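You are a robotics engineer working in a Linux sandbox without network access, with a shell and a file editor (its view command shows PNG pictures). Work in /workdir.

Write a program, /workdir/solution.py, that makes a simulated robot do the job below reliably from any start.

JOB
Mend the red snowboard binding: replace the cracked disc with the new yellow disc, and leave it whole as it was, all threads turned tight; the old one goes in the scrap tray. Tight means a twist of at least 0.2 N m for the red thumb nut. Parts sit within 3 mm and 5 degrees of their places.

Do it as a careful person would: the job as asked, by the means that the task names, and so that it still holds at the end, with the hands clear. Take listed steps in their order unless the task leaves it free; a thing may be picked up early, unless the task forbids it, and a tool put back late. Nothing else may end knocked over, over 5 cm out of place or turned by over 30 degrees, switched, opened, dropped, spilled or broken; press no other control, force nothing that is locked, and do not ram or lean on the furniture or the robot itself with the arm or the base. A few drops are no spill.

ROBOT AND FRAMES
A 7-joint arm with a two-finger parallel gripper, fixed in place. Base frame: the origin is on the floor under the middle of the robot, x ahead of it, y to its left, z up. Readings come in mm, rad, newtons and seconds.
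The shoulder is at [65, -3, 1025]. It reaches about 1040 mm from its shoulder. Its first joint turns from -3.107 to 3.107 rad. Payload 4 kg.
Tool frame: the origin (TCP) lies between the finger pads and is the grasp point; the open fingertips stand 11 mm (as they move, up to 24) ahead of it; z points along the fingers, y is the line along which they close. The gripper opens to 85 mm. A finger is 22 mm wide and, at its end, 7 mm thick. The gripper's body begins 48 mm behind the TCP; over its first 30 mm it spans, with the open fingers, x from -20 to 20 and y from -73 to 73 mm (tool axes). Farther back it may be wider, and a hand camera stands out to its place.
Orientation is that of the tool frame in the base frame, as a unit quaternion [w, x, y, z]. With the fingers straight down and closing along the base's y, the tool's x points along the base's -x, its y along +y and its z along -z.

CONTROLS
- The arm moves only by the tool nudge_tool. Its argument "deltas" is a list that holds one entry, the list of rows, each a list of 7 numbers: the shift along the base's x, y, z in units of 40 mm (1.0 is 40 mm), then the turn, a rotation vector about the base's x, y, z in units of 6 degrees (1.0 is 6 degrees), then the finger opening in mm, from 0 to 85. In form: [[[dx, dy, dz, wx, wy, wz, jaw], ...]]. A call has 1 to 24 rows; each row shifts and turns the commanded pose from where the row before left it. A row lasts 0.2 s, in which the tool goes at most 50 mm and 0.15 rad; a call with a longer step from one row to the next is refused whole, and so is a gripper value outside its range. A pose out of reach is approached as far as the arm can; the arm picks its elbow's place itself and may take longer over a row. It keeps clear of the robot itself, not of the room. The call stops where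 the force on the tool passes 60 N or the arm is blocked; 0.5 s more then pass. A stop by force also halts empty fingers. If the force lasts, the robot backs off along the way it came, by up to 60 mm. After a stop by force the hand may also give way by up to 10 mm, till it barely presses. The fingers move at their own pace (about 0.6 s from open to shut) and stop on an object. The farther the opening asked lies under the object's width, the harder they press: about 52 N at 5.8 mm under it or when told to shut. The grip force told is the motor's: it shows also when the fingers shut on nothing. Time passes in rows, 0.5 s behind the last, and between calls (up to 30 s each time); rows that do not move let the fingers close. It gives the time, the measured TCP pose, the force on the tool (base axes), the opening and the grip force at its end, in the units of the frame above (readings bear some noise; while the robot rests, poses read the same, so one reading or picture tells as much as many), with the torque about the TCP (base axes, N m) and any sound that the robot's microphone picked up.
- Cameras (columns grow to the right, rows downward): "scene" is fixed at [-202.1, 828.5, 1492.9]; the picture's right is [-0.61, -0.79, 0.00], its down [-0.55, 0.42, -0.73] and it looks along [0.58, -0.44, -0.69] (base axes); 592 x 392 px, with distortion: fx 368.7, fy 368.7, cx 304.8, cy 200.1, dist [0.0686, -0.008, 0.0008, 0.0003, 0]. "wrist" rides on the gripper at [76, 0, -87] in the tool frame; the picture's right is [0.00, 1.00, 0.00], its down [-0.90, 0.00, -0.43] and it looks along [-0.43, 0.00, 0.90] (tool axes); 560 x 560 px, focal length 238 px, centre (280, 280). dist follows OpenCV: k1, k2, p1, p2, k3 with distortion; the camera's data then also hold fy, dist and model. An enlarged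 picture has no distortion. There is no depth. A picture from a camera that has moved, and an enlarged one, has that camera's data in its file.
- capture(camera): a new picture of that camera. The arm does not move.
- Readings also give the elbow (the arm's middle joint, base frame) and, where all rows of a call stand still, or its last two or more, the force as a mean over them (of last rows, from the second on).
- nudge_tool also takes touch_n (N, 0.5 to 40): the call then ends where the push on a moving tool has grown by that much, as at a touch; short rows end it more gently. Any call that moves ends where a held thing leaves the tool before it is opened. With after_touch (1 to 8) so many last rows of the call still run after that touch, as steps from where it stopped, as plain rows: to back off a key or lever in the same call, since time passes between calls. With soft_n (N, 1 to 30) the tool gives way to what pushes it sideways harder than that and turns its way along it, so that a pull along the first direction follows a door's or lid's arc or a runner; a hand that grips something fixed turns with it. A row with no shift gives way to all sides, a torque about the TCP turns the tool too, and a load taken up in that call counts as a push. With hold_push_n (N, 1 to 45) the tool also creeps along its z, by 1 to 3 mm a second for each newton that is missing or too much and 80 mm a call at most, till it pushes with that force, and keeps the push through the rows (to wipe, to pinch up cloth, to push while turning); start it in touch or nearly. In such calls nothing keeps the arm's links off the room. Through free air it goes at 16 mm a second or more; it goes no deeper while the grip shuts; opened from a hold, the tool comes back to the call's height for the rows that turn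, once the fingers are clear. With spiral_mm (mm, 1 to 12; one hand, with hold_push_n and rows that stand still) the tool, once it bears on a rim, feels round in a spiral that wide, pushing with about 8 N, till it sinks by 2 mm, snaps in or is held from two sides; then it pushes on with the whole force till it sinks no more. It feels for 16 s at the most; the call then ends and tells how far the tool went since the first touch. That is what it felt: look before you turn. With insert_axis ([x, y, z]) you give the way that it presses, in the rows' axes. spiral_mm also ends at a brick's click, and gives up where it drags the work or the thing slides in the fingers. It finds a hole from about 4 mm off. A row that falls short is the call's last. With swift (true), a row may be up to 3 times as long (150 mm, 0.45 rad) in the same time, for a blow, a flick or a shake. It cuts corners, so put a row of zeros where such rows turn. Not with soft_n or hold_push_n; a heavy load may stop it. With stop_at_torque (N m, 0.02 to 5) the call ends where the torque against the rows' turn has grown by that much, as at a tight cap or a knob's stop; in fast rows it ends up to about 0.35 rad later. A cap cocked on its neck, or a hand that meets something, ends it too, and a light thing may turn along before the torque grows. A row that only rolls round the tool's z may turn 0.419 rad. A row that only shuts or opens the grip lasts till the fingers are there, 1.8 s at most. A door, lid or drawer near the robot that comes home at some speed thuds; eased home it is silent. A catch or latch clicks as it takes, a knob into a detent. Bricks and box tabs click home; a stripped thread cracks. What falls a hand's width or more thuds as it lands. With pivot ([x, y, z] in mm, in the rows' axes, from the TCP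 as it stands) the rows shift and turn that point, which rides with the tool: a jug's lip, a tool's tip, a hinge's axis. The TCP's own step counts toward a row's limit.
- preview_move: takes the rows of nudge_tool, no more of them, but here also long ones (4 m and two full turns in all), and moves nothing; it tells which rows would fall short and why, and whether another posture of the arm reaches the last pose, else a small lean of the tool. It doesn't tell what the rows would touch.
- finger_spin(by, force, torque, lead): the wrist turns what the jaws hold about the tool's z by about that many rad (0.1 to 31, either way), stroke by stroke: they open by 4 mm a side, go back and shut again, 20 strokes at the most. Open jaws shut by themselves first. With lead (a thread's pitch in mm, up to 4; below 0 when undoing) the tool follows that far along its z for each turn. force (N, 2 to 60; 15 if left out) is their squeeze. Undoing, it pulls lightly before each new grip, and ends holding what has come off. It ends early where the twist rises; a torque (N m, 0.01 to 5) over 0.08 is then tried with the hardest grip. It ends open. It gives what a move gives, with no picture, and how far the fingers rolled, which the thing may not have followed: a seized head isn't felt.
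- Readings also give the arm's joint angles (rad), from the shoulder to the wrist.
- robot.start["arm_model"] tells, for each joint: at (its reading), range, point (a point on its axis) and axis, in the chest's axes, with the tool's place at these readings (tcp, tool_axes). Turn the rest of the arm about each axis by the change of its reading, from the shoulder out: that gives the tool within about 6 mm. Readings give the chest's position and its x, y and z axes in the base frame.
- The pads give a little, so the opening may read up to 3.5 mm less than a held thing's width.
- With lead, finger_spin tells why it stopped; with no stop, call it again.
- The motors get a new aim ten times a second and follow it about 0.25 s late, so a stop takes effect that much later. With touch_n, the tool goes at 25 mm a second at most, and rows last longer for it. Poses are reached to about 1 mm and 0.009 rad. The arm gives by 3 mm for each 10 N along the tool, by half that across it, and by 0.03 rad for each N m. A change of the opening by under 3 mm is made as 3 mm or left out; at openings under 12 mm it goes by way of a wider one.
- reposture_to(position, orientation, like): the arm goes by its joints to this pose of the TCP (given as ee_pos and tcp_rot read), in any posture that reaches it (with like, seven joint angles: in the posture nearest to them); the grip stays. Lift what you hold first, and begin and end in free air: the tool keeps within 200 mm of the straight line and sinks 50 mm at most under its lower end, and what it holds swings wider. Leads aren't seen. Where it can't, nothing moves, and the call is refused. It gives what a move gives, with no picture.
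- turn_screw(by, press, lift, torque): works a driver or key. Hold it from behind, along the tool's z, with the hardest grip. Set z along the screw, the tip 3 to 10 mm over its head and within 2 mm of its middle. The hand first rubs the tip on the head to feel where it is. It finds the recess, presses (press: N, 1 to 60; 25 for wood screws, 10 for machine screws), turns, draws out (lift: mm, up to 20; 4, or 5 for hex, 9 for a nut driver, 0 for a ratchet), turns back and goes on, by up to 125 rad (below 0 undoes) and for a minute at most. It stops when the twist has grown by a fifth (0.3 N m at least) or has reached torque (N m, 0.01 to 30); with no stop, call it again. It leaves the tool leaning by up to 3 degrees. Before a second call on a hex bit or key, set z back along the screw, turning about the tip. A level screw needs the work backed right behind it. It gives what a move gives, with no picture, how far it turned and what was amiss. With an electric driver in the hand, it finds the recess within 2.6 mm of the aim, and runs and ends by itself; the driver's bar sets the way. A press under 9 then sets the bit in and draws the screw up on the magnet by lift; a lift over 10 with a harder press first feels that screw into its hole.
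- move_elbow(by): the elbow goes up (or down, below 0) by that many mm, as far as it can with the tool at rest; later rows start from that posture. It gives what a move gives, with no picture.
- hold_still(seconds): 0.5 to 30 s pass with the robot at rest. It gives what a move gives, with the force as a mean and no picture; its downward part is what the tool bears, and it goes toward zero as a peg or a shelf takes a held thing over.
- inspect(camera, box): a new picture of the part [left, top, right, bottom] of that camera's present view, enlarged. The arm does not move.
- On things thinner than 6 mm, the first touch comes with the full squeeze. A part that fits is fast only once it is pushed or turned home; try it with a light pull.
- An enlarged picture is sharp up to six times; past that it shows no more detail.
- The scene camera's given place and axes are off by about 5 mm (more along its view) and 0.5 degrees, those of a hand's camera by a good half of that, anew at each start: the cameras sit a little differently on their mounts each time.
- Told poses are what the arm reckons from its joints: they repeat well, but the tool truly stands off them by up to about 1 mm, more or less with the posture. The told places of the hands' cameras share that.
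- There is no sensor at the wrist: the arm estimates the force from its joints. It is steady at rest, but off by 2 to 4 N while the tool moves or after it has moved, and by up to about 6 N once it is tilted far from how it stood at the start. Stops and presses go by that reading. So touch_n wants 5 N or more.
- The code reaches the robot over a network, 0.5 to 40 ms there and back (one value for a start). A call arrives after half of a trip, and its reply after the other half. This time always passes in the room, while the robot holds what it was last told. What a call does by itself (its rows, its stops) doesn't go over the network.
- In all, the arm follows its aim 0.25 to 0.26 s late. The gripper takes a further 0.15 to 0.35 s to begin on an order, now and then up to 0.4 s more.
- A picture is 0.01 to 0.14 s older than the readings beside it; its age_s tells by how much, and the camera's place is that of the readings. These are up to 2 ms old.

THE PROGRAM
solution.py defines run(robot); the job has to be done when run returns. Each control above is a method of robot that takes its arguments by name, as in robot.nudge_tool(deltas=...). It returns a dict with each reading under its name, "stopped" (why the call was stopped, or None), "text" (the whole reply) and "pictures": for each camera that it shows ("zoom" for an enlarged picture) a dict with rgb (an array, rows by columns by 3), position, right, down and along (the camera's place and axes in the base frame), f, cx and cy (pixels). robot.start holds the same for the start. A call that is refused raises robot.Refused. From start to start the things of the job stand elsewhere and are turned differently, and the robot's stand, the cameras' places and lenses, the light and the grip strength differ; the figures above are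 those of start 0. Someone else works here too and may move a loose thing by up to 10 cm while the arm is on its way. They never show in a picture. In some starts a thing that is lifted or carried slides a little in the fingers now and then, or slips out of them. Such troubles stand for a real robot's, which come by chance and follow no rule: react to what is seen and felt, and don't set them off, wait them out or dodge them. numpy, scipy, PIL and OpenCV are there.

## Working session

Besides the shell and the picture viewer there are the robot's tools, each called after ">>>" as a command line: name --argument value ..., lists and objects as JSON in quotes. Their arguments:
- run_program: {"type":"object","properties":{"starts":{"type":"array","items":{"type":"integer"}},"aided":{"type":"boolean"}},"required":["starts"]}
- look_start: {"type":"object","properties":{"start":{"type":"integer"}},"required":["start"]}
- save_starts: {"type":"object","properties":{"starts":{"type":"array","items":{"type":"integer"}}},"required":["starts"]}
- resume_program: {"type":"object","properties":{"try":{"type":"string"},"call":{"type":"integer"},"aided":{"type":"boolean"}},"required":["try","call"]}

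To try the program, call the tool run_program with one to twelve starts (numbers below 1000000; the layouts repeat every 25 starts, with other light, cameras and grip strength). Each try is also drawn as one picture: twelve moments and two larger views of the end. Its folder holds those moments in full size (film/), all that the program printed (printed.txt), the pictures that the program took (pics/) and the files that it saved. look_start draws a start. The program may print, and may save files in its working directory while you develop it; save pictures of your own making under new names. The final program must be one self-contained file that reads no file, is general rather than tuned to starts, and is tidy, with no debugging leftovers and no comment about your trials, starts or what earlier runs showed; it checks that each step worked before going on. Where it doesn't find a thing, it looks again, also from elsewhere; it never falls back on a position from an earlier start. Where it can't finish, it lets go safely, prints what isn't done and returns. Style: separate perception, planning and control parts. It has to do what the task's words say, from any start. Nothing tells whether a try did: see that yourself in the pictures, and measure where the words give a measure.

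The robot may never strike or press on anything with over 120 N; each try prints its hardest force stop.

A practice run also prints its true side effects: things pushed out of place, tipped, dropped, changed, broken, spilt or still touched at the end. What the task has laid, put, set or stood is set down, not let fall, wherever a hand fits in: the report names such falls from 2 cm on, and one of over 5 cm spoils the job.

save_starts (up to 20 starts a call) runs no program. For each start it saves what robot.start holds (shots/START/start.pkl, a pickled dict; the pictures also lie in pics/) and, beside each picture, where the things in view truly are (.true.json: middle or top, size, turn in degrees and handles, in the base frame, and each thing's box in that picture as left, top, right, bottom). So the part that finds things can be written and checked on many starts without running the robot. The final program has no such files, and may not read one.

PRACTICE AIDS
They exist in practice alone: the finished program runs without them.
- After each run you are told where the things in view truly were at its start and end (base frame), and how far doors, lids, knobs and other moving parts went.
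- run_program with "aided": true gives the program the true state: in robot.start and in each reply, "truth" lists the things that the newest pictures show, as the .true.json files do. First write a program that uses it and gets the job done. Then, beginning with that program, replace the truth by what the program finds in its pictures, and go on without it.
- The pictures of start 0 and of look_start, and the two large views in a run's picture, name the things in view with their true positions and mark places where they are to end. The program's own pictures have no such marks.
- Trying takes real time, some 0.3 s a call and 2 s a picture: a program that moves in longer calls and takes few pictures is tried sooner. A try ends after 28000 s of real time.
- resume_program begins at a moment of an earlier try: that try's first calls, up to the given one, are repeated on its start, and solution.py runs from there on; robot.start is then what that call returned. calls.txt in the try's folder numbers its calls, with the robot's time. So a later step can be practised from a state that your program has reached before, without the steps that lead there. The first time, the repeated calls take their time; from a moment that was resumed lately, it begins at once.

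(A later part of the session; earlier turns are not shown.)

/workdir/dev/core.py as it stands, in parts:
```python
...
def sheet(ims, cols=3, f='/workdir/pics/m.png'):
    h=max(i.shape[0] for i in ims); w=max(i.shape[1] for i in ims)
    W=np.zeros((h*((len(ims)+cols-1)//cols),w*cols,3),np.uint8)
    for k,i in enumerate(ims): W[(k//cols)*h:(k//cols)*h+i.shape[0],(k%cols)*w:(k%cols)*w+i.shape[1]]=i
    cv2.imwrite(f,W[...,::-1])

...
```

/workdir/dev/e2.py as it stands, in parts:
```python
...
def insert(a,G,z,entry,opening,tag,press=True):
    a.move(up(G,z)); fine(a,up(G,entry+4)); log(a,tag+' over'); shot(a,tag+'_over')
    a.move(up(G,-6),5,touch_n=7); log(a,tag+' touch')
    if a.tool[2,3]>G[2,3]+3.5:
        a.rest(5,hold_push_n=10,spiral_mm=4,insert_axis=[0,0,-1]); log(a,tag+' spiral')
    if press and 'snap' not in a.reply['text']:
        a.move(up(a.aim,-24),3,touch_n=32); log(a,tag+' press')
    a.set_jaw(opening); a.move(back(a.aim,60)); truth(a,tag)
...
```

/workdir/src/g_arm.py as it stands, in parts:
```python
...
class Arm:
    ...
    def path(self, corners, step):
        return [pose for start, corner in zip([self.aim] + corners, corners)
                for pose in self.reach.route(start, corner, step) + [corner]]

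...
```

```bash
cd /workdir; cat src/cc_grips.py; cat dev/mk.sh; python3 - <<'E'
import ast,re,collections
s=open('/workdir/solution.py').read(); t=ast.parse(s)
names=set()
for n in ast.walk(t):
    if isinstance(n,(ast.FunctionDef,ast.ClassDef)): names.add(n.name)
for n in t.body:
    if isinstance(n,ast.Assign):
        for x in ast.walk(n.targets[0]):
            if isinstance(x,ast.Name): names.add(x.id)
    if isinstance(n,(ast.Import,ast.ImportFrom)):
        for a in n.names: names.add(a.asname or a.name)
for n in ast.walk(t):
    if isinstance(n,ast.Attribute) and isinstance(n.ctx,ast.Store): names.add(n.attr)
print([n for n in sorted(names) if len(re.findall(r'\b'+n+r'\b',s))<2])
E
```

```text
# ================================================================ the parts and the ways to hold them

DOWNWARD = np.diag([1.0, -1.0, -1.0, 1.0])
NUT_OVER = raised(DOWNWARD, NUT_HEIGHT)
Grip = namedtuple("Grip", "pose width opening cost")


def hand_pose(point, facing, tilt=0.0):
    """Fingers down with the camera's side toward `facing`, the tips swung that way by `tilt`."""
    return shift(*point) @ rot_z(facing) @ rot_y(-tilt) @ DOWNWARD


def swung(pose, width, opening, swings, cost=0):
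    """A grip, also swung about the line along which the fingers close, and with the camera on the other side."""
    return [Grip(pose @ about((0, 0, 5), rot_y(swing)) @ rot_z(flip), width, opening, cost + abs(swing) + flip / 20)
            for swing in swings for flip in (0, 180)]


def low_grip(floor, facing, tilt, width, opening, cost=0, back=0):
    """A grip on something low, drawn `back` from its middle, with the pads' lowest corner at the height `floor`."""
    pose = hand_pose((0, 0, 0), facing, tilt) @ shift(np.clip(tilt / 2.5, -10, 10) - back, 0, -tip_reach(width))
    lowest = apply(pose, [(x, 0, tip_reach(width)) for x in (-11, 11)])[:, 2].min()
    return Grip(raised(pose, floor - lowest), width, opening, cost + abs(tilt) + 2 * abs(back))


def carried_over(grips, turn):
    return [grip._replace(pose=turn @ grip.pose) for grip in grips]


def wall_grips(places):
    """Grips from all round on a thin wall, at places given by a point, the wall's normal and its thickness."""
    grips = []
    for point, normal, width in places:
        across = shift(*point) @ rot_z(heading(normal) - 90) @ rot_x(np.degrees(np.arcsin(unit(normal)[2])))
        grips += [Grip(backed(across @ rot_y(swing) @ rot_z(flip), tip_reach(width) - 9), width, width + 15, 0)
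                  for swing in range(0, 360, 8) for flip in (0, 180)]
    return grips


def strap_grips():
    return swung(hand_pose((STRAP_X, 0, 90), 90), 43.5, 62, (0, -15, 15, -30, 30, -45, 45))


def strap_wall_grips():
    legs = [((STRAP_X + x, side * y, z), (0, side, up), width) for side in (1, -1) for x in (-5, 5)
            for y, z, up, width in ((60.1, 50, 0.16, 7), (62.5, 33, 0, 3.6))]
    return wall_grips(legs + [((STRAP_X + x, 0, 88.2), (0, 0, 1), 11.5) for x in (-15, 15)])


def highback_grips():
    grips = []
    for side in (1, -1):
        wing = shift(89.3, -36.7 * side, 112.6) @ spin((23.4 * side, -4.7, 0)) @ hand_pose((0, 0, 0), 62 * side)
        grips += swung(wing, 6, 30, (0, -8, 8, -16, 16, -30, 30, -45, 45), cost=1 - side)
    return grips


def highback_wall_grips():
    wings = [((x, side * y, z), (out, side, down), 5) for side in (1, -1)
             for x, y, z, out, down in ((52, 61.3, 50, 0.22, 0), (60.4, 59.2, 50, 0.4, 0), (66, 55.2, 58, 0.8, -0.06),
                                        (81, 46, 92, 1.45, -0.2))]
    tabs = [((HIGHBACK_X, side * SOCKET_Y, 33), (0, 1, 0), 3.6) for side in (1, -1)]
    return wall_grips(wings + tabs + [((102, 0, 125), (1, 0, -0.16), 5), ((90, 0, 45), (1, 0, -0.16), 5)])


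def footbed_grips(places):
    return [grip for x, width, opening in places
            for grip in swung(hand_pose((x, 0, 34), 0), width, opening, (0, -15, 15, -30, 30, -45, 45))]


def baseplate_grips():
    return [grip for x in (STRAP_X, HIGHBACK_X) for side in (1, -1)
            for grip in swung(hand_pose((x, side * SOCKET_Y, 45), 0), 12.6, 26, (0, -15, 15))]


def disc_grips(tilts=(0, 10, 20, 25, 30, 35, 40, 45, 50, -15, -30)):
    return ([low_grip(FLANGE_TOP + 0.6, facing, tilt, 30, 43) for facing in (0, 180) for tilt in tilts]
            + [low_grip(FLANGE_TOP - 0.9, facing + askew, tilt, 80, 85, 20 + abs(askew))
               for facing in (90, 270) for askew in (0, -15, 15) for tilt in tilts])


def spare_disc_grips():
    spigot = [low_grip(0.6 - FLANGE_BOTTOM, facing, tilt, 76, 85)
              for facing in range(0, 360, 20) for tilt in (0, 25, 45, 55)]
    return disc_grips((56, 62, 68)) + carried_over(spigot, DOWNWARD)


def nut_grips(leans):
    return [low_grip(1.8, facing, tilt, 24, 34, back=back) for facing in range(0, 360, 10) for tilt, back in leans]


def spare_nut_grips():
    leaning = nut_grips([(12, 10), (-12, -10), (24, 9), (-24, -9), (36, 5), (-36, -5), (50, 2)])
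    inverted = carried_over(nut_grips([(0, 0), (42, 0), (50, 0), (58, 0)]), NUT_OVER)
    on_edge = [low_grip(-6, facing, tilt, 24, 34) for facing in (0, 180) for tilt in (0, 20, -20)]
    radial = [grip for turn in yaws(360, 10)
              for grip in carried_over(on_edge, raised(turn @ rot_y(90), NUT_HEIGHT / 2))]
    return leaning + inverted + radial + wall_grips([((0, 0, NUT_HEIGHT / 2), (0, 0, 1), NUT_HEIGHT)])


class Part:
    """A thing of the job, where it belongs, and what is known of it now."""

    def __init__(self, name, mesh, material, pose=HOME, grips=(), spare_grips=(), twins=(HOME,), park=None,
                 entry=0.0, slack=9.0, tips=((115, 80),)):
        self.name, self.mesh, self.material = name, mesh, material
        self.grips = list(grips)                # those with which it can be fitted
        self.spare_grips = list(spare_grips)    # those that serve only to stand it up
        self.twins = list(twins)                # turns after which it looks the same
        self.home = HOME if pose is None else pose
        self.park = park        # where it waits while the binding is open
        self.entry = entry      # how high over its place it first meets what takes it
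        self.slack = slack      # how far it can slide down in the fingers and still be held
        self.tips = tips        # tilts beyond which it is tipped to a lesser one, from which it rights itself further
        self.pose = pose        # None while it has not been found
        self.fast = pose is not None
        self.sighting = None    # a grip, and how far a fit from there is off

    @property
    def middle(self):
        return apply(self.pose, self.mesh.middle)

    def height_over(self, goal):
        return self.middle[2] - apply(goal, self.mesh.middle)[2]

    def note(self, pose, last):
        """Of the poses that look like the one seen, take the nearest to the last, and in doubt the upright one."""
        self.pose = min((pose @ twin for twin in self.twins), key=lambda twin: apart(twin, last)[1] + tilt_of(twin) / 3)

    def gap(self, point, pose):
        """How near to a point the part comes in this pose, seen from above."""
        return np.linalg.norm((apply(pose, self.mesh.cloud) - point)[:, :2], axis=1).min()

    def mistrust(self, missed):
        """Make the grips at the place where one has missed a later choice."""
        for grips in (self.grips, self.spare_grips):
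            grips[:] = [grip._replace(cost=grip.cost + 12 * max(1 - apart(grip.pose, missed.pose)[0] / 30, 0))
                        for grip in grips]

    def is_over_home(self):
        """Whether it is in or just over its place."""
        return length((self.middle - apply(self.home, self.mesh.middle))[:2]) < 6 and tilt_of(self.pose) < 12


def edge_stands():
    """Where the highback can stand: on its rim, with its tabs hanging over an edge of the board."""
    return [shift(0, y, 0) @ rot_z(turn) @ shift(-54.2 - edge, 0, -35.5)
            for y, edge in ((-160, 98.5), (128, 109)) for turn in (0, 180)]


def thumb_nut(home, park):
    twins = [turn @ side for turn in yaws(360, 2) for side in (HOME, NUT_OVER)]
    return Part("thumb nut", nut_mesh(), RED, home, nut_grips([(0, 0), (0, 6), (0, -6)]), spare_nut_grips(), twins,
                park, entry=6, tips=((115, 100), (60, 48)))


class Bench:
    """All that is known of the workplace."""

    def __init__(self):
        self.board = Part("board", joined([(bench_mesh(), HOME), (studs_mesh(), HOME)]), DECK)
        self.baseplate = Part("baseplate", baseplate_mesh(), RED, grips=baseplate_grips())
        self.strap = Part("strap", strap_mesh(), RED, HOME, strap_grips(), strap_wall_grips(),
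                          (HOME, about((STRAP_X, 0, 0), rot_z(180))), shift(105, -160, -18.2), entry=15, slack=28)
        self.highback = Part("highback", highback_mesh(), RED, HOME, highback_grips(), highback_wall_grips(),
                             park=edge_stands()[0], entry=15, slack=45)
        self.footbed = Part("footbed", footbed_mesh(), RED, HOME, footbed_grips([(10, 54, 74)]),
                            footbed_grips([(10, 54, 64), (66, 60, 70), (-57, 75, 85)]), park=shift(0, 135, -5),
                            entry=9, slack=28)
        self.nuts = [thumb_nut(shift(x, 0, BAR_TOP), shift(0, y, 0)) for x, y in ((STUD_X, -120), (-STUD_X, -185))]
        self.old_disc = Part("cracked disc", disc_mesh(BEIGE), BEIGE, HOME, disc_grips(), spare_disc_grips(), entry=23)
        self.new_disc = Part("yellow disc", disc_mesh(YELLOW), YELLOW, None, disc_grips(), spare_disc_grips(), entry=23)
        self.tray = Part("scrap tray", tray_mesh(), PALE, None)
        self.binding = [self.baseplate, self.old_disc, *self.nuts, self.footbed, self.highback, self.strap]
        self.parts = [self.board, *self.binding, self.new_disc, self.tray]

    def neighbours(self, part):
        """The loose parts near a part, the nearest first."""
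        loose = [other for other in (*self.nuts, self.strap, self.footbed) if other is not part and not other.fast]
        gaps = [other.gap(part.middle, other.pose) for other in loose]
        return [other for gap, other in ranked(gaps, loose) if gap < part.mesh.radius + 70]

    def bodies(self, *without):
        """The placed meshes of all parts but these."""
        return [(part.mesh, part.pose) for part in self.parts if part.pose is not None and part not in without]
#!/bin/bash
# mk.sh [files] : sources + given dev files -> solution.py
cd /workdir; python3 - "$@" <<'P'
import sys,glob
t='\n\n'.join(open(f).read().strip('\n')+'\n' for f in sorted(glob.glob('src/*.py'))+sys.argv[1:])
open('solution.py','w').write(t); compile(t,'solution.py','exec')
P
['run']
```

```bash
cd /workdir; cp -r src bak/src_027; cp solution.py bak/solution_027.py; grep -nE "truth|open\(|pickle|DBG" solution.py; wc -l solution.py; md5sum solution.py
```

```text
1975 solution.py
42baec995314a759acbb425b13dc333a  solution.py
```

>>> run_program --starts '[13,14,15,16,17,18,19,20,21,22,23,24]' --aided false

```text
start 13: the program ran to its end; ended at 945 s after 673 calls; force stops 0; side effects: none; picture: runs/027_start13/film.png
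truly, at the start (base frame, mm): red baseplate middle [381.0, 424.0, 788.0], turned -45.0 degrees; yellow disc middle [197.0, 830.0, 748.0], turned 25.0 degrees; red-striped footbed middle [381.0, 424.0, 792.0], turned -45.0 degrees; red highback middle [426.0, 469.0, 849.0], turned -45.0 degrees; red strap middle [353.0, 396.0, 829.0], turned -45.0 degrees; cracked disc middle [378.0, 421.0, 781.0], turned -45.0 degrees; bind scrap top [42.0, 651.0, 744.0], turned -45.0 degrees
truly, at the end (base frame, mm): red baseplate middle [381.0, 424.0, 788.0], turned -45.0 degrees; yellow disc middle [378.0, 420.0, 781.0], turned 135.0 degrees; red-striped footbed middle [381.0, 424.0, 792.0], turned -45.0 degrees; red highback middle [426.0, 469.0, 849.0], turned -45.0 degrees; red strap middle [353.0, 396.0, 829.0], turned -45.0 degrees; cracked disc middle [42.0, 650.0, 752.0], turned 15.0 degrees; bind scrap top [42.0, 651.0, 744.0], turned -45.0 degrees; blue strap middle [580.0, 170.0, 829.0], turned -45.0 degrees; blue highback middle [653.0, 243.0, 849.0], turned -45.0 degrees; blue-striped footbed middle [608.0, 198.0, 792.0], turned -45.0 degrees; blue baseplate middle [607.0, 197.0, 788.0], turned -45.0 degrees; green disc middle [605.0, 195.0, 781.0], turned -45.0 degrees; leaflet middle [515.0, 724.0, 873.0], turned -40.0 degrees
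The binding is mended and the cracked disc lies in the scrap tray.

start 14: the program ran to its end; ended at 987 s after 677 calls; force stops 0; side effects: none; picture: runs/027_start14/film.png
truly, at the start (base frame, mm): red baseplate middle [452.0, 424.0, 788.0], turned -45.0 degrees; yellow disc middle [316.0, 808.0, 748.0], turned 97.0 degrees; red-striped footbed middle [452.0, 424.0, 792.0], turned -45.0 degrees; red highback middle [497.0, 469.0, 849.0], turned -45.0 degrees; red strap middle [424.0, 396.0, 829.0], turned -45.0 degrees; cracked disc middle [449.0, 421.0, 781.0], turned -45.0 degrees; blue strap middle [651.0, 170.0, 829.0], turned -45.0 degrees; blue highback middle [723.0, 243.0, 849.0], turned -45.0 degrees; blue-striped footbed middle [678.0, 198.0, 792.0], turned -45.0 degrees; green disc middle [675.0, 195.0, 781.0], turned -45.0 degrees; blue baseplate middle [678.0, 197.0, 788.0], turned -45.0 degrees
truly, at the end (base frame, mm): red baseplate middle [452.0, 424.0, 788.0], turned -45.0 degrees; yellow disc middle [449.0, 421.0, 781.0], turned 135.0 degrees; red-striped footbed middle [452.0, 424.0, 792.0], turned -45.0 degrees; red highback middle [497.0, 469.0, 849.0], turned -45.0 degrees; red strap middle [424.0, 396.0, 829.0], turned -45.0 degrees; cracked disc middle [114.0, 649.0, 752.0], turned -15.0 degrees; bind scrap top [113.0, 651.0, 744.0], turned -45.0 degrees; blue strap middle [651.0, 170.0, 829.0], turned -45.0 degrees; blue highback middle [723.0, 243.0, 849.0], turned -45.0 degrees; blue-striped footbed middle [678.0, 198.0, 792.0], turned -45.0 degrees; blue baseplate middle [678.0, 197.0, 788.0], turned -45.0 degrees; green disc middle [675.0, 195.0, 781.0], turned -45.0 degrees; leaflet middle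 [642.0, 783.0, 873.0], turned -41.0 degrees
The binding is mended and the cracked disc lies in the scrap tray.

start 15: the program ran to its end; ended at 923 s after 633 calls; force stops 0; side effects: none; picture: runs/027_start15/film.png
truly, at the start (base frame, mm): red baseplate middle [416.0, 388.0, 788.0], turned -45.0 degrees; yellow disc middle [170.0, 725.0, 748.0], turned 151.0 degrees; red-striped footbed middle [417.0, 389.0, 792.0], turned -45.0 degrees; red highback middle [462.0, 434.0, 849.0], turned -45.0 degrees; red strap middle [389.0, 361.0, 829.0], turned -45.0 degrees; cracked disc middle [414.0, 385.0, 781.0], turned -45.0 degrees; bind scrap top [78.0, 615.0, 744.0], turned -45.0 degrees; scrap tray middle [78.0, 615.0, 752.0], turned -45.0 degrees
truly, at the end (base frame, mm): red baseplate middle [417.0, 388.0, 788.0], turned -45.0 degrees; yellow disc middle [414.0, 386.0, 781.0], turned 135.0 degrees; red-striped footbed middle [417.0, 389.0, 792.0], turned -45.0 degrees; red highback middle [462.0, 434.0, 849.0], turned -45.0 degrees; red strap middle [389.0, 361.0, 829.0], turned -45.0 degrees; cracked disc middle [77.0, 614.0, 752.0], turned -15.0 degrees; bind scrap top [78.0, 615.0, 744.0], turned -45.0 degrees; blue strap middle [615.0, 134.0, 829.0], turned -45.0 degrees; blue highback middle [688.0, 207.0, 849.0], turned -45.0 degrees; blue-striped footbed middle [643.0, 162.0, 792.0], turned -45.0 degrees; leaflet middle [582.0, 666.0, 873.0], turned -41.0 degrees; blue baseplate middle [643.0, 162.0, 788.0], turned -45.0 degrees; green disc middle [640.0, 159.0, 781.0], turned -45.0 degrees
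The binding is mended and the cracked disc lies in the scrap tray.

start 16: the program ran to its end; ended at 896 s after 633 calls; force stops 0; side effects: none; picture: runs/027_start16/film.png
truly, at the start (base frame, mm): red baseplate middle [452.0, 282.0, 788.0], turned -45.0 degrees; yellow disc middle [281.0, 598.0, 748.0], turned 140.0 degrees; red-striped footbed middle [452.0, 283.0, 792.0], turned -45.0 degrees; red highback middle [497.0, 328.0, 849.0], turned -45.0 degrees; red strap middle [424.0, 255.0, 829.0], turned -45.0 degrees; cracked disc middle [449.0, 279.0, 781.0], turned -45.0 degrees; bind scrap top [113.0, 509.0, 744.0], turned -45.0 degrees
truly, at the end (base frame, mm): red baseplate middle [452.0, 282.0, 788.0], turned -45.0 degrees; yellow disc middle [448.0, 280.0, 781.0], turned 135.0 degrees; red-striped footbed middle [452.0, 283.0, 792.0], turned -45.0 degrees; red highback middle [497.0, 328.0, 849.0], turned -45.0 degrees; red strap middle [424.0, 255.0, 829.0], turned -45.0 degrees; cracked disc middle [113.0, 510.0, 752.0], turned -15.0 degrees; bind scrap top [113.0, 509.0, 744.0], turned -45.0 degrees; blue strap middle [651.0, 28.0, 829.0], turned -45.0 degrees; blue highback middle [723.0, 101.0, 849.0], turned -45.0 degrees; leaflet middle [668.0, 524.0, 873.0], turned -34.0 degrees; blue-striped footbed middle [678.0, 56.0, 792.0], turned -45.0 degrees; blue baseplate middle [678.0, 56.0, 788.0], turned -45.0 degrees; green disc middle [675.0, 53.0, 781.0], turned -45.0 degrees; scrap tray middle [113.0, 509.0, 752.0], turned -45.0 degrees
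The binding is mended and the cracked disc lies in the scrap tray.

start 17: the program ran to its end; ended at 504 s after 309 calls; force stops 0; side effects: none; picture: runs/027_start17/film.png
truly, at the start (base frame, mm): red baseplate middle [452.0, 494.0, 788.0], turned -45.0 degrees; yellow disc middle [292.0, 778.0, 748.0], turned -64.0 degrees; red-striped footbed middle [452.0, 495.0, 792.0], turned -45.0 degrees; red highback middle [497.0, 540.0, 849.0], turned -45.0 degrees; red strap middle [424.0, 467.0, 829.0], turned -45.0 degrees; cracked disc middle [449.0, 491.0, 781.0], turned -45.0 degrees; bind scrap top [113.0, 721.0, 744.0], turned -45.0 degrees; blue strap middle [651.0, 240.0, 829.0], turned -45.0 degrees; blue-striped footbed middle [678.0, 268.0, 792.0], turned -45.0 degrees; green disc middle [675.0, 265.0, 781.0], turned -45.0 degrees; blue baseplate middle [678.0, 268.0, 788.0], turned -45.0 degrees; blue highback middle [723.0, 313.0, 849.0], turned -45.0 degrees
truly, at the end (base frame, mm): red baseplate middle [452.0, 494.0, 788.0], turned -45.0 degrees; yellow disc middle [296.0, 712.0, 748.0], turned 40.0 degrees; red thumb nut middle [580.0, 361.0, 777.0], turned 25.0 degrees; red thumb nut middle [534.0, 406.0, 777.0], turned 16.0 degrees; red-striped footbed middle [356.0, 589.0, 786.0], turned -45.0 degrees; red highback middle [503.0, 319.0, 815.0], turned -45.0 degrees; red strap middle [611.0, 428.0, 811.0], turned -45.0 degrees; cracked disc middle [114.0, 721.0, 752.0], turned -15.0 degrees; bind scrap top [113.0, 721.0, 744.0], turned -45.0 degrees; scrap tray middle [113.0, 721.0, 752.0], turned -45.0 degrees
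Stopped: the yellow disc lies where the hand cannot take it. Not done: fit the yellow disc; keep the baseplate straight; tighten a thumb nut; tighten a thumb nut; see how the baseplate lies; click the footbed home; click the highback home; click the strap home; check the mended binding.

start 18: the program ran to its end; ended at 484 s after 300 calls; force stops 0; side effects: none; picture: runs/027_start18/film.png
truly, at the start (base frame, mm): red baseplate middle [452.0, 494.0, 788.0], turned -45.0 degrees; yellow disc middle [264.0, 777.0, 748.0], turned 70.0 degrees; red-striped footbed middle [452.0, 495.0, 792.0], turned -45.0 degrees; red highback middle [497.0, 540.0, 849.0], turned -45.0 degrees; red strap middle [424.0, 467.0, 829.0], turned -45.0 degrees; cracked disc middle [449.0, 492.0, 781.0], turned -45.0 degrees; bind scrap top [113.0, 721.0, 744.0], turned -45.0 degrees; blue strap middle [650.0, 241.0, 829.0], turned -45.0 degrees; blue-striped footbed middle [678.0, 268.0, 792.0], turned -45.0 degrees; green disc middle [675.0, 265.0, 781.0], turned -45.0 degrees; blue baseplate middle [678.0, 268.0, 788.0], turned -45.0 degrees
truly, at the end (base frame, mm): red baseplate middle [452.0, 494.0, 788.0], turned -45.0 degrees; yellow disc middle [284.0, 729.0, 748.0], turned 31.0 degrees; red thumb nut middle [580.0, 361.0, 777.0], turned 31.0 degrees; red thumb nut middle [533.0, 406.0, 777.0], turned 32.0 degrees; red-striped footbed middle [356.0, 590.0, 786.0], turned -45.0 degrees; red highback middle [502.0, 318.0, 815.0], turned -45.0 degrees; red strap middle [611.0, 428.0, 811.0], turned -45.0 degrees; cracked disc middle [113.0, 723.0, 752.0], turned -15.0 degrees; bind scrap top [113.0, 721.0, 744.0], turned -45.0 degrees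; scrap tray middle [113.0, 721.0, 752.0], turned -45.0 degrees; leaflet middle [612.0, 724.0, 873.0], turned -51.0 degrees
Stopped: the yellow disc lies where the hand cannot take it. Not done: fit the yellow disc; keep the baseplate straight; tighten a thumb nut; tighten a thumb nut; see how the baseplate lies; click the footbed home; click the highback home; click the strap home; check the mended binding.

start 19: the program ran to its end; ended at 1064 s after 690 calls; force stops 0; side effects: none; picture: runs/027_start19/film.png
truly, at the start (base frame, mm): red baseplate middle [487.0, 318.0, 788.0], turned -45.0 degrees; yellow disc middle [357.0, 615.0, 748.0], turned -159.0 degrees; red-striped footbed middle [487.0, 318.0, 792.0], turned -45.0 degrees; red highback middle [532.0, 363.0, 849.0], turned -45.0 degrees; red strap middle [460.0, 290.0, 829.0], turned -45.0 degrees; cracked disc middle [484.0, 315.0, 781.0], turned -45.0 degrees; bind scrap top [215.0, 694.0, 744.0], turned -145.0 degrees; blue strap middle [686.0, 64.0, 829.0], turned -45.0 degrees; blue-striped footbed middle [714.0, 92.0, 792.0], turned -45.0 degrees; blue highback middle [759.0, 137.0, 849.0], turned -45.0 degrees; green disc middle [711.0, 89.0, 781.0], turned -45.0 degrees; blue baseplate middle [713.0, 91.0, 788.0], turned -45.0 degrees
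truly, at the end (base frame, mm): red baseplate middle [487.0, 318.0, 788.0], turned -45.0 degrees; yellow disc middle [484.0, 315.0, 781.0], turned 135.0 degrees; red-striped footbed middle [487.0, 318.0, 792.0], turned -45.0 degrees; red highback middle [532.0, 363.0, 849.0], turned -45.0 degrees; red strap middle [460.0, 290.0, 829.0], turned -45.0 degrees; cracked disc middle [215.0, 695.0, 752.0], turned -25.0 degrees; bind scrap top [215.0, 694.0, 744.0], turned -145.0 degrees; blue strap middle [686.0, 64.0, 829.0], turned -45.0 degrees; blue highback middle [759.0, 137.0, 849.0], turned -45.0 degrees; blue-striped footbed middle [714.0, 92.0, 792.0], turned -45.0 degrees; blue baseplate middle [713.0, 91.0, 788.0], turned -45.0 degrees; green disc middle [711.0, 89.0, 781.0], turned -45.0 degrees; leaflet middle [720.0, 617.0, 873.0], turned -35.0 degrees
The binding is mended and the cracked disc lies in the scrap tray.

start 20: the program ran to its end; ended at 1026 s after 753 calls; force stops 0; side effects: none; picture: runs/027_start20/film.png
truly, at the start (base frame, mm): red baseplate middle [522.0, 353.0, 788.0], turned -45.0 degrees; yellow disc middle [297.0, 764.0, 748.0], turned -9.0 degrees; red-striped footbed middle [523.0, 353.0, 792.0], turned -45.0 degrees; red highback middle [568.0, 398.0, 849.0], turned -45.0 degrees; red strap middle [495.0, 325.0, 829.0], turned -45.0 degrees; cracked disc middle [520.0, 350.0, 781.0], turned -45.0 degrees; bind scrap top [184.0, 580.0, 744.0], turned -45.0 degrees
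truly, at the end (base frame, mm): red baseplate middle [523.0, 353.0, 788.0], turned -45.0 degrees; yellow disc middle [519.0, 350.0, 781.0], turned -45.0 degrees; red-striped footbed middle [523.0, 353.0, 792.0], turned -45.0 degrees; red highback middle [568.0, 398.0, 849.0], turned -45.0 degrees; red strap middle [495.0, 325.0, 829.0], turned -45.0 degrees; cracked disc middle [184.0, 580.0, 752.0], turned -15.0 degrees; bind scrap top [184.0, 580.0, 744.0], turned -45.0 degrees; blue strap middle [721.0, 99.0, 829.0], turned -45.0 degrees; blue highback middle [794.0, 172.0, 849.0], turned -45.0 degrees; blue-striped footbed middle [749.0, 127.0, 792.0], turned -45.0 degrees; blue baseplate middle [749.0, 127.0, 788.0], turned -45.0 degrees; green disc middle [746.0, 124.0, 781.0], turned -45.0 degrees; leaflet middle [648.0, 679.0, 873.0], turned -61.0 degrees; scrap tray middle [184.0, 580.0, 752.0], turned -45.0 degrees
The binding is mended and the cracked disc lies in the scrap tray.

start 21: the program ran to its end; ended at 917 s after 675 calls; force stops 0; side effects: none; picture: runs/027_start21/film.png
truly, at the start (base frame, mm): red baseplate middle [519.0, 80.0, 788.0], turned -90.0 degrees; yellow disc middle [596.0, 450.0, 748.0], turned -34.0 degrees; red-striped footbed middle [520.0, 80.0, 792.0], turned -90.0 degrees; red highback middle [583.0, 80.0, 849.0], turned -90.0 degrees; red strap middle [480.0, 80.0, 829.0], turned -90.0 degrees; cracked disc middle [515.0, 80.0, 781.0], turned -90.0 degrees; bind scrap top [440.0, 480.0, 744.0], turned -90.0 degrees; scrap tray middle [440.0, 480.0, 752.0], turned -90.0 degrees
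truly, at the end (base frame, mm): red baseplate middle [519.0, 80.0, 788.0], turned -90.0 degrees; yellow disc middle [515.0, 80.0, 781.0], turned -90.0 degrees; red-striped footbed middle [520.0, 80.0, 792.0], turned -90.0 degrees; red highback middle [583.0, 80.0, 849.0], turned -90.0 degrees; red strap middle [480.0, 80.0, 829.0], turned -90.0 degrees; cracked disc middle [441.0, 480.0, 752.0], turned -30.0 degrees; blue strap middle [480.0, -240.0, 829.0], turned -90.0 degrees; blue highback middle [583.0, -240.0, 849.0], turned -90.0 degrees; blue-striped footbed middle [519.0, -240.0, 792.0], turned -90.0 degrees; leaflet middle [842.0, 124.0, 873.0], turned -70.0 degrees; blue baseplate middle [519.0, -240.0, 788.0], turned -90.0 degrees; green disc middle [515.0, -240.0, 781.0], turned -90.0 degrees
The binding is mended and the cracked disc lies in the scrap tray.

start 22: the program ran to its end; ended at 1017 s after 677 calls; force stops 0; side effects: none; picture: runs/027_start22/film.png
truly, at the start (base frame, mm): red baseplate middle [452.0, 494.0, 788.0], turned -45.0 degrees; yellow disc middle [310.0, 798.0, 748.0], turned 91.0 degrees; red-striped footbed middle [452.0, 495.0, 792.0], turned -45.0 degrees; red highback middle [497.0, 540.0, 849.0], turned -45.0 degrees; red strap middle [424.0, 467.0, 829.0], turned -45.0 degrees; cracked disc middle [449.0, 491.0, 781.0], turned -45.0 degrees; bind scrap top [113.0, 721.0, 744.0], turned -45.0 degrees; blue strap middle [651.0, 240.0, 829.0], turned -45.0 degrees; blue-striped footbed middle [678.0, 268.0, 792.0], turned -45.0 degrees; green disc middle [675.0, 265.0, 781.0], turned -45.0 degrees; blue highback middle [723.0, 313.0, 849.0], turned -45.0 degrees; blue baseplate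 middle [678.0, 268.0, 788.0], turned -45.0 degrees
truly, at the end (base frame, mm): red baseplate middle [452.0, 494.0, 788.0], turned -45.0 degrees; yellow disc middle [449.0, 491.0, 781.0], turned 134.0 degrees; red thumb nut middle [341.0, 411.0, 745.0], turned 50.0 degrees; red thumb nut middle [499.0, 366.0, 784.0], turned 37.0 degrees; red-striped footbed middle [356.0, 590.0, 786.0], turned -45.0 degrees; red highback middle [502.0, 318.0, 815.0], turned -45.0 degrees; red strap middle [612.0, 429.0, 811.0], turned -45.0 degrees; cracked disc middle [115.0, 722.0, 752.0], turned -15.0 degrees; bind scrap top [113.0, 721.0, 744.0], turned -45.0 degrees; blue strap middle [651.0, 240.0, 829.0], turned -45.0 degrees; blue-striped footbed middle [678.0, 268.0, 792.0], turned -45.0 degrees; green disc middle [675.0, 265.0, 781.0], turned -45.0 degrees; blue baseplate middle [678.0, 268.0, 788.0], turned -45.0 degrees; blue highback middle [723.0, 313.0, 849.0], turned -45.0 degrees
Stopped: the thumb nut lies where the hand cannot take it. Not done: tighten a thumb nut; tighten a thumb nut; see how the baseplate lies; click the footbed home; click the highback home; click the strap home; check the mended binding.

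start 23: the program ran to its end; ended at 915 s after 656 calls; force stops 0; side effects: none; picture: runs/027_start23/film.png
truly, at the start (base frame, mm): red baseplate middle [346.0, 388.0, 788.0], turned -45.0 degrees; yellow disc middle [165.0, 695.0, 748.0], turned -133.0 degrees; red-striped footbed middle [346.0, 389.0, 792.0], turned -45.0 degrees; red highback middle [391.0, 434.0, 849.0], turned -45.0 degrees; red strap middle [318.0, 361.0, 829.0], turned -45.0 degrees; cracked disc middle [343.0, 385.0, 781.0], turned -45.0 degrees; bind scrap top [7.0, 615.0, 744.0], turned -45.0 degrees; blue strap middle [544.0, 134.0, 829.0], turned -45.0 degrees; blue-striped footbed middle [572.0, 162.0, 792.0], turned -45.0 degrees; blue highback middle [617.0, 207.0, 849.0], turned -45.0 degrees; green disc middle [569.0, 159.0, 781.0], turned -45.0 degrees; blue baseplate middle [572.0, 162.0, 788.0], turned -45.0 degrees
truly, at the end (base frame, mm): red baseplate middle [346.0, 388.0, 788.0], turned -45.0 degrees; yellow disc middle [342.0, 385.0, 781.0], turned 135.0 degrees; red-striped footbed middle [346.0, 389.0, 792.0], turned -45.0 degrees; red highback middle [391.0, 434.0, 849.0], turned -45.0 degrees; red strap middle [318.0, 361.0, 829.0], turned -45.0 degrees; cracked disc middle [7.0, 616.0, 752.0], turned 15.0 degrees; bind scrap top [7.0, 615.0, 744.0], turned -45.0 degrees; blue strap middle [544.0, 134.0, 829.0], turned -45.0 degrees; blue highback middle [617.0, 207.0, 849.0], turned -45.0 degrees; blue-striped footbed middle [572.0, 162.0, 792.0], turned -45.0 degrees; blue baseplate middle [572.0, 162.0, 788.0], turned -45.0 degrees; green disc middle [569.0, 159.0, 781.0], turned -45.0 degrees; leaflet middle [445.0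, 777.0, 873.0], turned -53.0 degrees
The binding is mended and the cracked disc lies in the scrap tray.

start 24: the program ran to its end; ended at 1088 s after 744 calls; force stops 0; side effects: none; picture: runs/027_start24/film.png
truly, at the start (base frame, mm): red baseplate middle [487.0, 388.0, 788.0], turned -45.0 degrees; yellow disc middle [352.0, 792.0, 748.0], turned -45.0 degrees; red-striped footbed middle [487.0, 389.0, 792.0], turned -45.0 degrees; red highback middle [532.0, 434.0, 849.0], turned -45.0 degrees; red strap middle [460.0, 361.0, 829.0], turned -45.0 degrees; cracked disc middle [484.0, 385.0, 781.0], turned -45.0 degrees; bind scrap top [218.0, 652.0, 744.0], turned 126.0 degrees
truly, at the end (base frame, mm): red baseplate middle [487.0, 388.0, 788.0], turned -45.0 degrees; yellow disc middle [484.0, 385.0, 781.0], turned -45.0 degrees; red-striped footbed middle [487.0, 389.0, 792.0], turned -45.0 degrees; red highback middle [532.0, 434.0, 849.0], turned -45.0 degrees; red strap middle [460.0, 361.0, 829.0], turned -45.0 degrees; cracked disc middle [218.0, 653.0, 752.0], turned -24.0 degrees; blue strap middle [686.0, 134.0, 829.0], turned -45.0 degrees; blue highback middle [759.0, 207.0, 849.0], turned -45.0 degrees; blue-striped footbed middle [714.0, 162.0, 792.0], turned -45.0 degrees; blue baseplate middle [713.0, 162.0, 788.0], turned -45.0 degrees; green disc middle [711.0, 159.0, 781.0], turned -45.0 degrees; leaflet middle [755.0, 669.0, 873.0], turned -38.0 degrees; scrap tray middle [218.0, 652.0, 752.0], turned 126.0 degrees
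The binding is mended and the cracked disc lies in the scrap tray.
```

View /workdir/runs/027_start17/film.png

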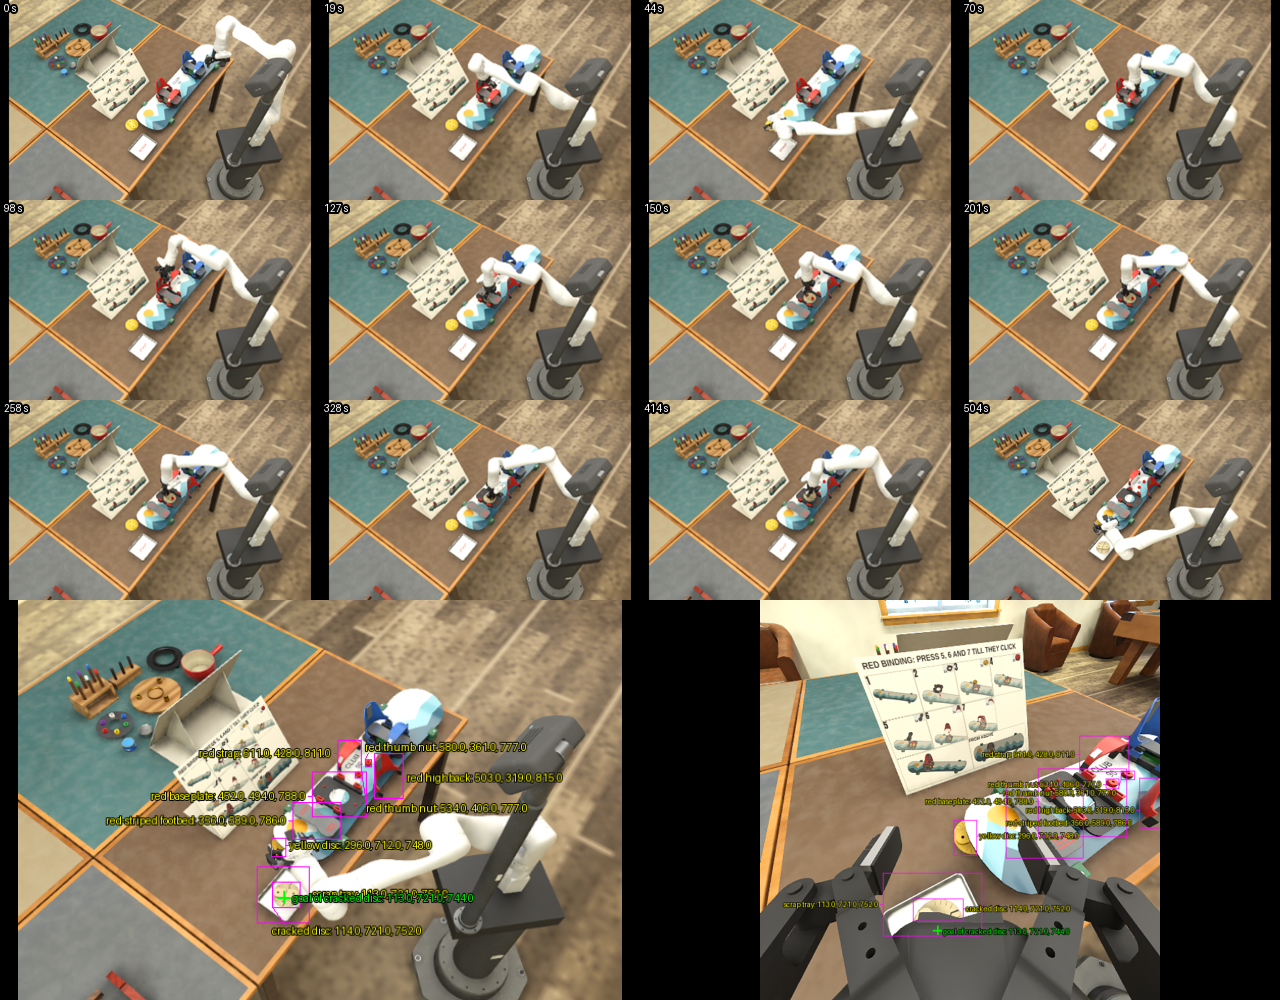

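```bash
cd /workdir; ls runs/027_start17 runs/027_start17/pics | head -80; tail -70 runs/027_start17/calls.txt | cut -c1-200
```

```text
runs/027_start17:
calls.txt
film
film.png
pics
printed.txt
solution.py

runs/027_start17/pics:
000_scene.json
000_scene.png
000_wrist.json
000_wrist.png
001_scene.json
001_scene.png
007_zoom.json
007_zoom.png
012_zoom.json
012_zoom.png
017_zoom.json
017_zoom.png
028_wrist.json
028_wrist.png
030_zoom.json
030_zoom.png
035_wrist.json
035_wrist.png
040_zoom.json
040_zoom.png
046_zoom.json
046_zoom.png
063_zoom.json
063_zoom.png
066_zoom.json
066_zoom.png
071_zoom.json
071_zoom.png
078_zoom.json
078_zoom.png
094_zoom.json
094_zoom.png
098_zoom.json
098_zoom.png
102_zoom.json
102_zoom.png
109_zoom.json
109_zoom.png
122_zoom.json
122_zoom.png
125_zoom.json
125_zoom.png
130_zoom.json
130_zoom.png
137_zoom.json
137_zoom.png
141_zoom.json
141_zoom.png
199_zoom.json
199_zoom.png
204_zoom.json
204_zoom.png
211_zoom.json
211_zoom.png
265_zoom.json
265_zoom.png
272_zoom.json
272_zoom.png
278_zoom.json
278_zoom.png
287_zoom.json
287_zoom.png
291_zoom.json
291_zoom.png
295_zoom.json
295_zoom.png
299_zoom.json
299_zoom.png
305_zoom.json
305_zoom.png
307_zoom.json
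240 402.2 s nudge_tool
241 402.2 s inspect
242 402.6 s preview_move
243 404.6 s nudge_tool
244 405.3 s nudge_tool
245 406.0 s nudge_tool
246 408.3 s nudge_tool
247 409.9 s nudge_tool
248 410.8 s nudge_tool
249 411.5 s nudge_tool
250 411.5 s inspect
251 414.3 s nudge_tool
252 415.0 s nudge_tool
253 415.0 s inspect
254 415.4 s preview_move
255 420.6 s nudge_tool
256 421.3 s nudge_tool
257 421.3 s inspect
258 421.6 s preview_move
259 423.1 s nudge_tool
260 423.9 s nudge_tool
261 423.9 s inspect
262 424.8 s nudge_tool
263 426.3 s nudge_tool
264 427.4 s nudge_tool
265 428.8 s nudge_tool
266 429.5 s nudge_tool
267 429.5 s inspect
268 430.6 s nudge_tool
269 430.6 s inspect
270 431.0 s preview_move
271 434.1 s nudge_tool
272 434.9 s nudge_tool
273 434.9 s inspect
274 435.4 s preview_move
275 438.7 s nudge_tool
276 439.4 s nudge_tool
277 439.4 s inspect
278 439.8 s preview_move
279 441.5 s nudge_tool
280 442.2 s nudge_tool
281 443.0 s nudge_tool
282 443.7 s nudge_tool
283 444.4 s nudge_tool
284 445.1 s nudge_tool
285 445.8 s nudge_tool
286 446.5 s nudge_tool
287 448.8 s nudge_tool
288 451.4 s nudge_tool
289 452.5 s nudge_tool
290 453.8 s nudge_tool
291 453.9 s preview_move
292 456.3 s nudge_tool
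293 457.1 s nudge_tool
294 457.8 s nudge_tool
295 458.5 s nudge_tool
296 459.2 s nudge_tool
297 459.9 s nudge_tool
298 460.6 s nudge_tool
299 461.3 s nudge_tool
300 461.3 s capture
301 462.0 s preview_move
302 465.1 s nudge_tool
303 465.8 s nudge_tool
304 465.8 s inspect
305 465.9 s preview_move
306 468.1 s nudge_tool
307 468.8 s nudge_tool
308 468.8 s inspect
309 504.1 s nudge_tool
```

```bash
cd /workdir; ls runs/027_start17/pics | tail -20; ls runs/027_start18/pics | tail -22; tail -50 runs/027_start18/calls.txt | tr '\n' ';'; python3 - <<'E'
import sys; sys.path.insert(0,'dev')
from core import *
ims=[]
for s in (17,18):
    fs=sorted(glob.glob(f'/workdir/runs/027_start{s}/pics/*.png'))[-6:]
    for f in fs:
        im=cv2.resize(cv2.imread(f)[...,::-1],(400,400)); im=np.ascontiguousarray(im); cv2.putText(im,f"{s} {f[-13:]}",(5,20),0,.6,(0,255,0),2); ims.append(im)
sheet(ims,4)
E
```

```text
291_zoom.json
291_zoom.png
295_zoom.json
295_zoom.png
299_zoom.json
299_zoom.png
305_zoom.json
305_zoom.png
307_zoom.json
307_zoom.png
311_zoom.json
311_zoom.png
316_zoom.json
316_zoom.png
339_wrist.json
339_wrist.png
344_zoom.json
344_zoom.png
348_zoom.json
348_zoom.png
287_zoom.json
287_zoom.png
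290_zoom.json
290_zoom.png
294_zoom.json
294_zoom.png
298_zoom.json
298_zoom.png
304_zoom.json
304_zoom.png
306_zoom.json
306_zoom.png
311_zoom.json
311_zoom.png
315_zoom.json
315_zoom.png
329_wrist.json
329_wrist.png
334_zoom.json
334_zoom.png
339_zoom.json
339_zoom.png
251 418.8 s nudge_tool;252 418.8 s inspect;253 419.2 s preview_move;254 424.4 s nudge_tool;255 425.1 s nudge_tool;256 425.1 s inspect;257 425.3 s preview_move;258 426.9 s nudge_tool;259 427.6 s nudge_tool;260 427.6 s inspect;261 428.6 s nudge_tool;262 430.1 s nudge_tool;263 431.2 s nudge_tool;264 432.6 s nudge_tool;265 433.3 s nudge_tool;266 433.3 s inspect;267 434.3 s nudge_tool;268 434.3 s inspect;269 434.7 s preview_move;270 438.0 s nudge_tool;271 438.7 s nudge_tool;272 438.7 s inspect;273 439.2 s preview_move;274 442.5 s nudge_tool;275 443.2 s nudge_tool;276 443.2 s inspect;277 443.7 s preview_move;278 445.5 s nudge_tool;279 446.2 s nudge_tool;280 447.0 s nudge_tool;281 447.7 s nudge_tool;282 448.4 s nudge_tool;283 450.7 s nudge_tool;284 453.4 s nudge_tool;285 454.6 s nudge_tool;286 455.9 s nudge_tool;287 455.9 s preview_move;288 457.8 s nudge_tool;289 458.6 s nudge_tool;290 458.6 s capture;291 459.2 s preview_move;292 462.4 s nudge_tool;293 463.1 s nudge_tool;294 463.1 s inspect;295 463.1 s preview_move;296 468.4 s nudge_tool;297 471.3 s move_elbow;298 472.0 s nudge_tool;299 472.0 s inspect;300 484.4 s nudge_tool;
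```

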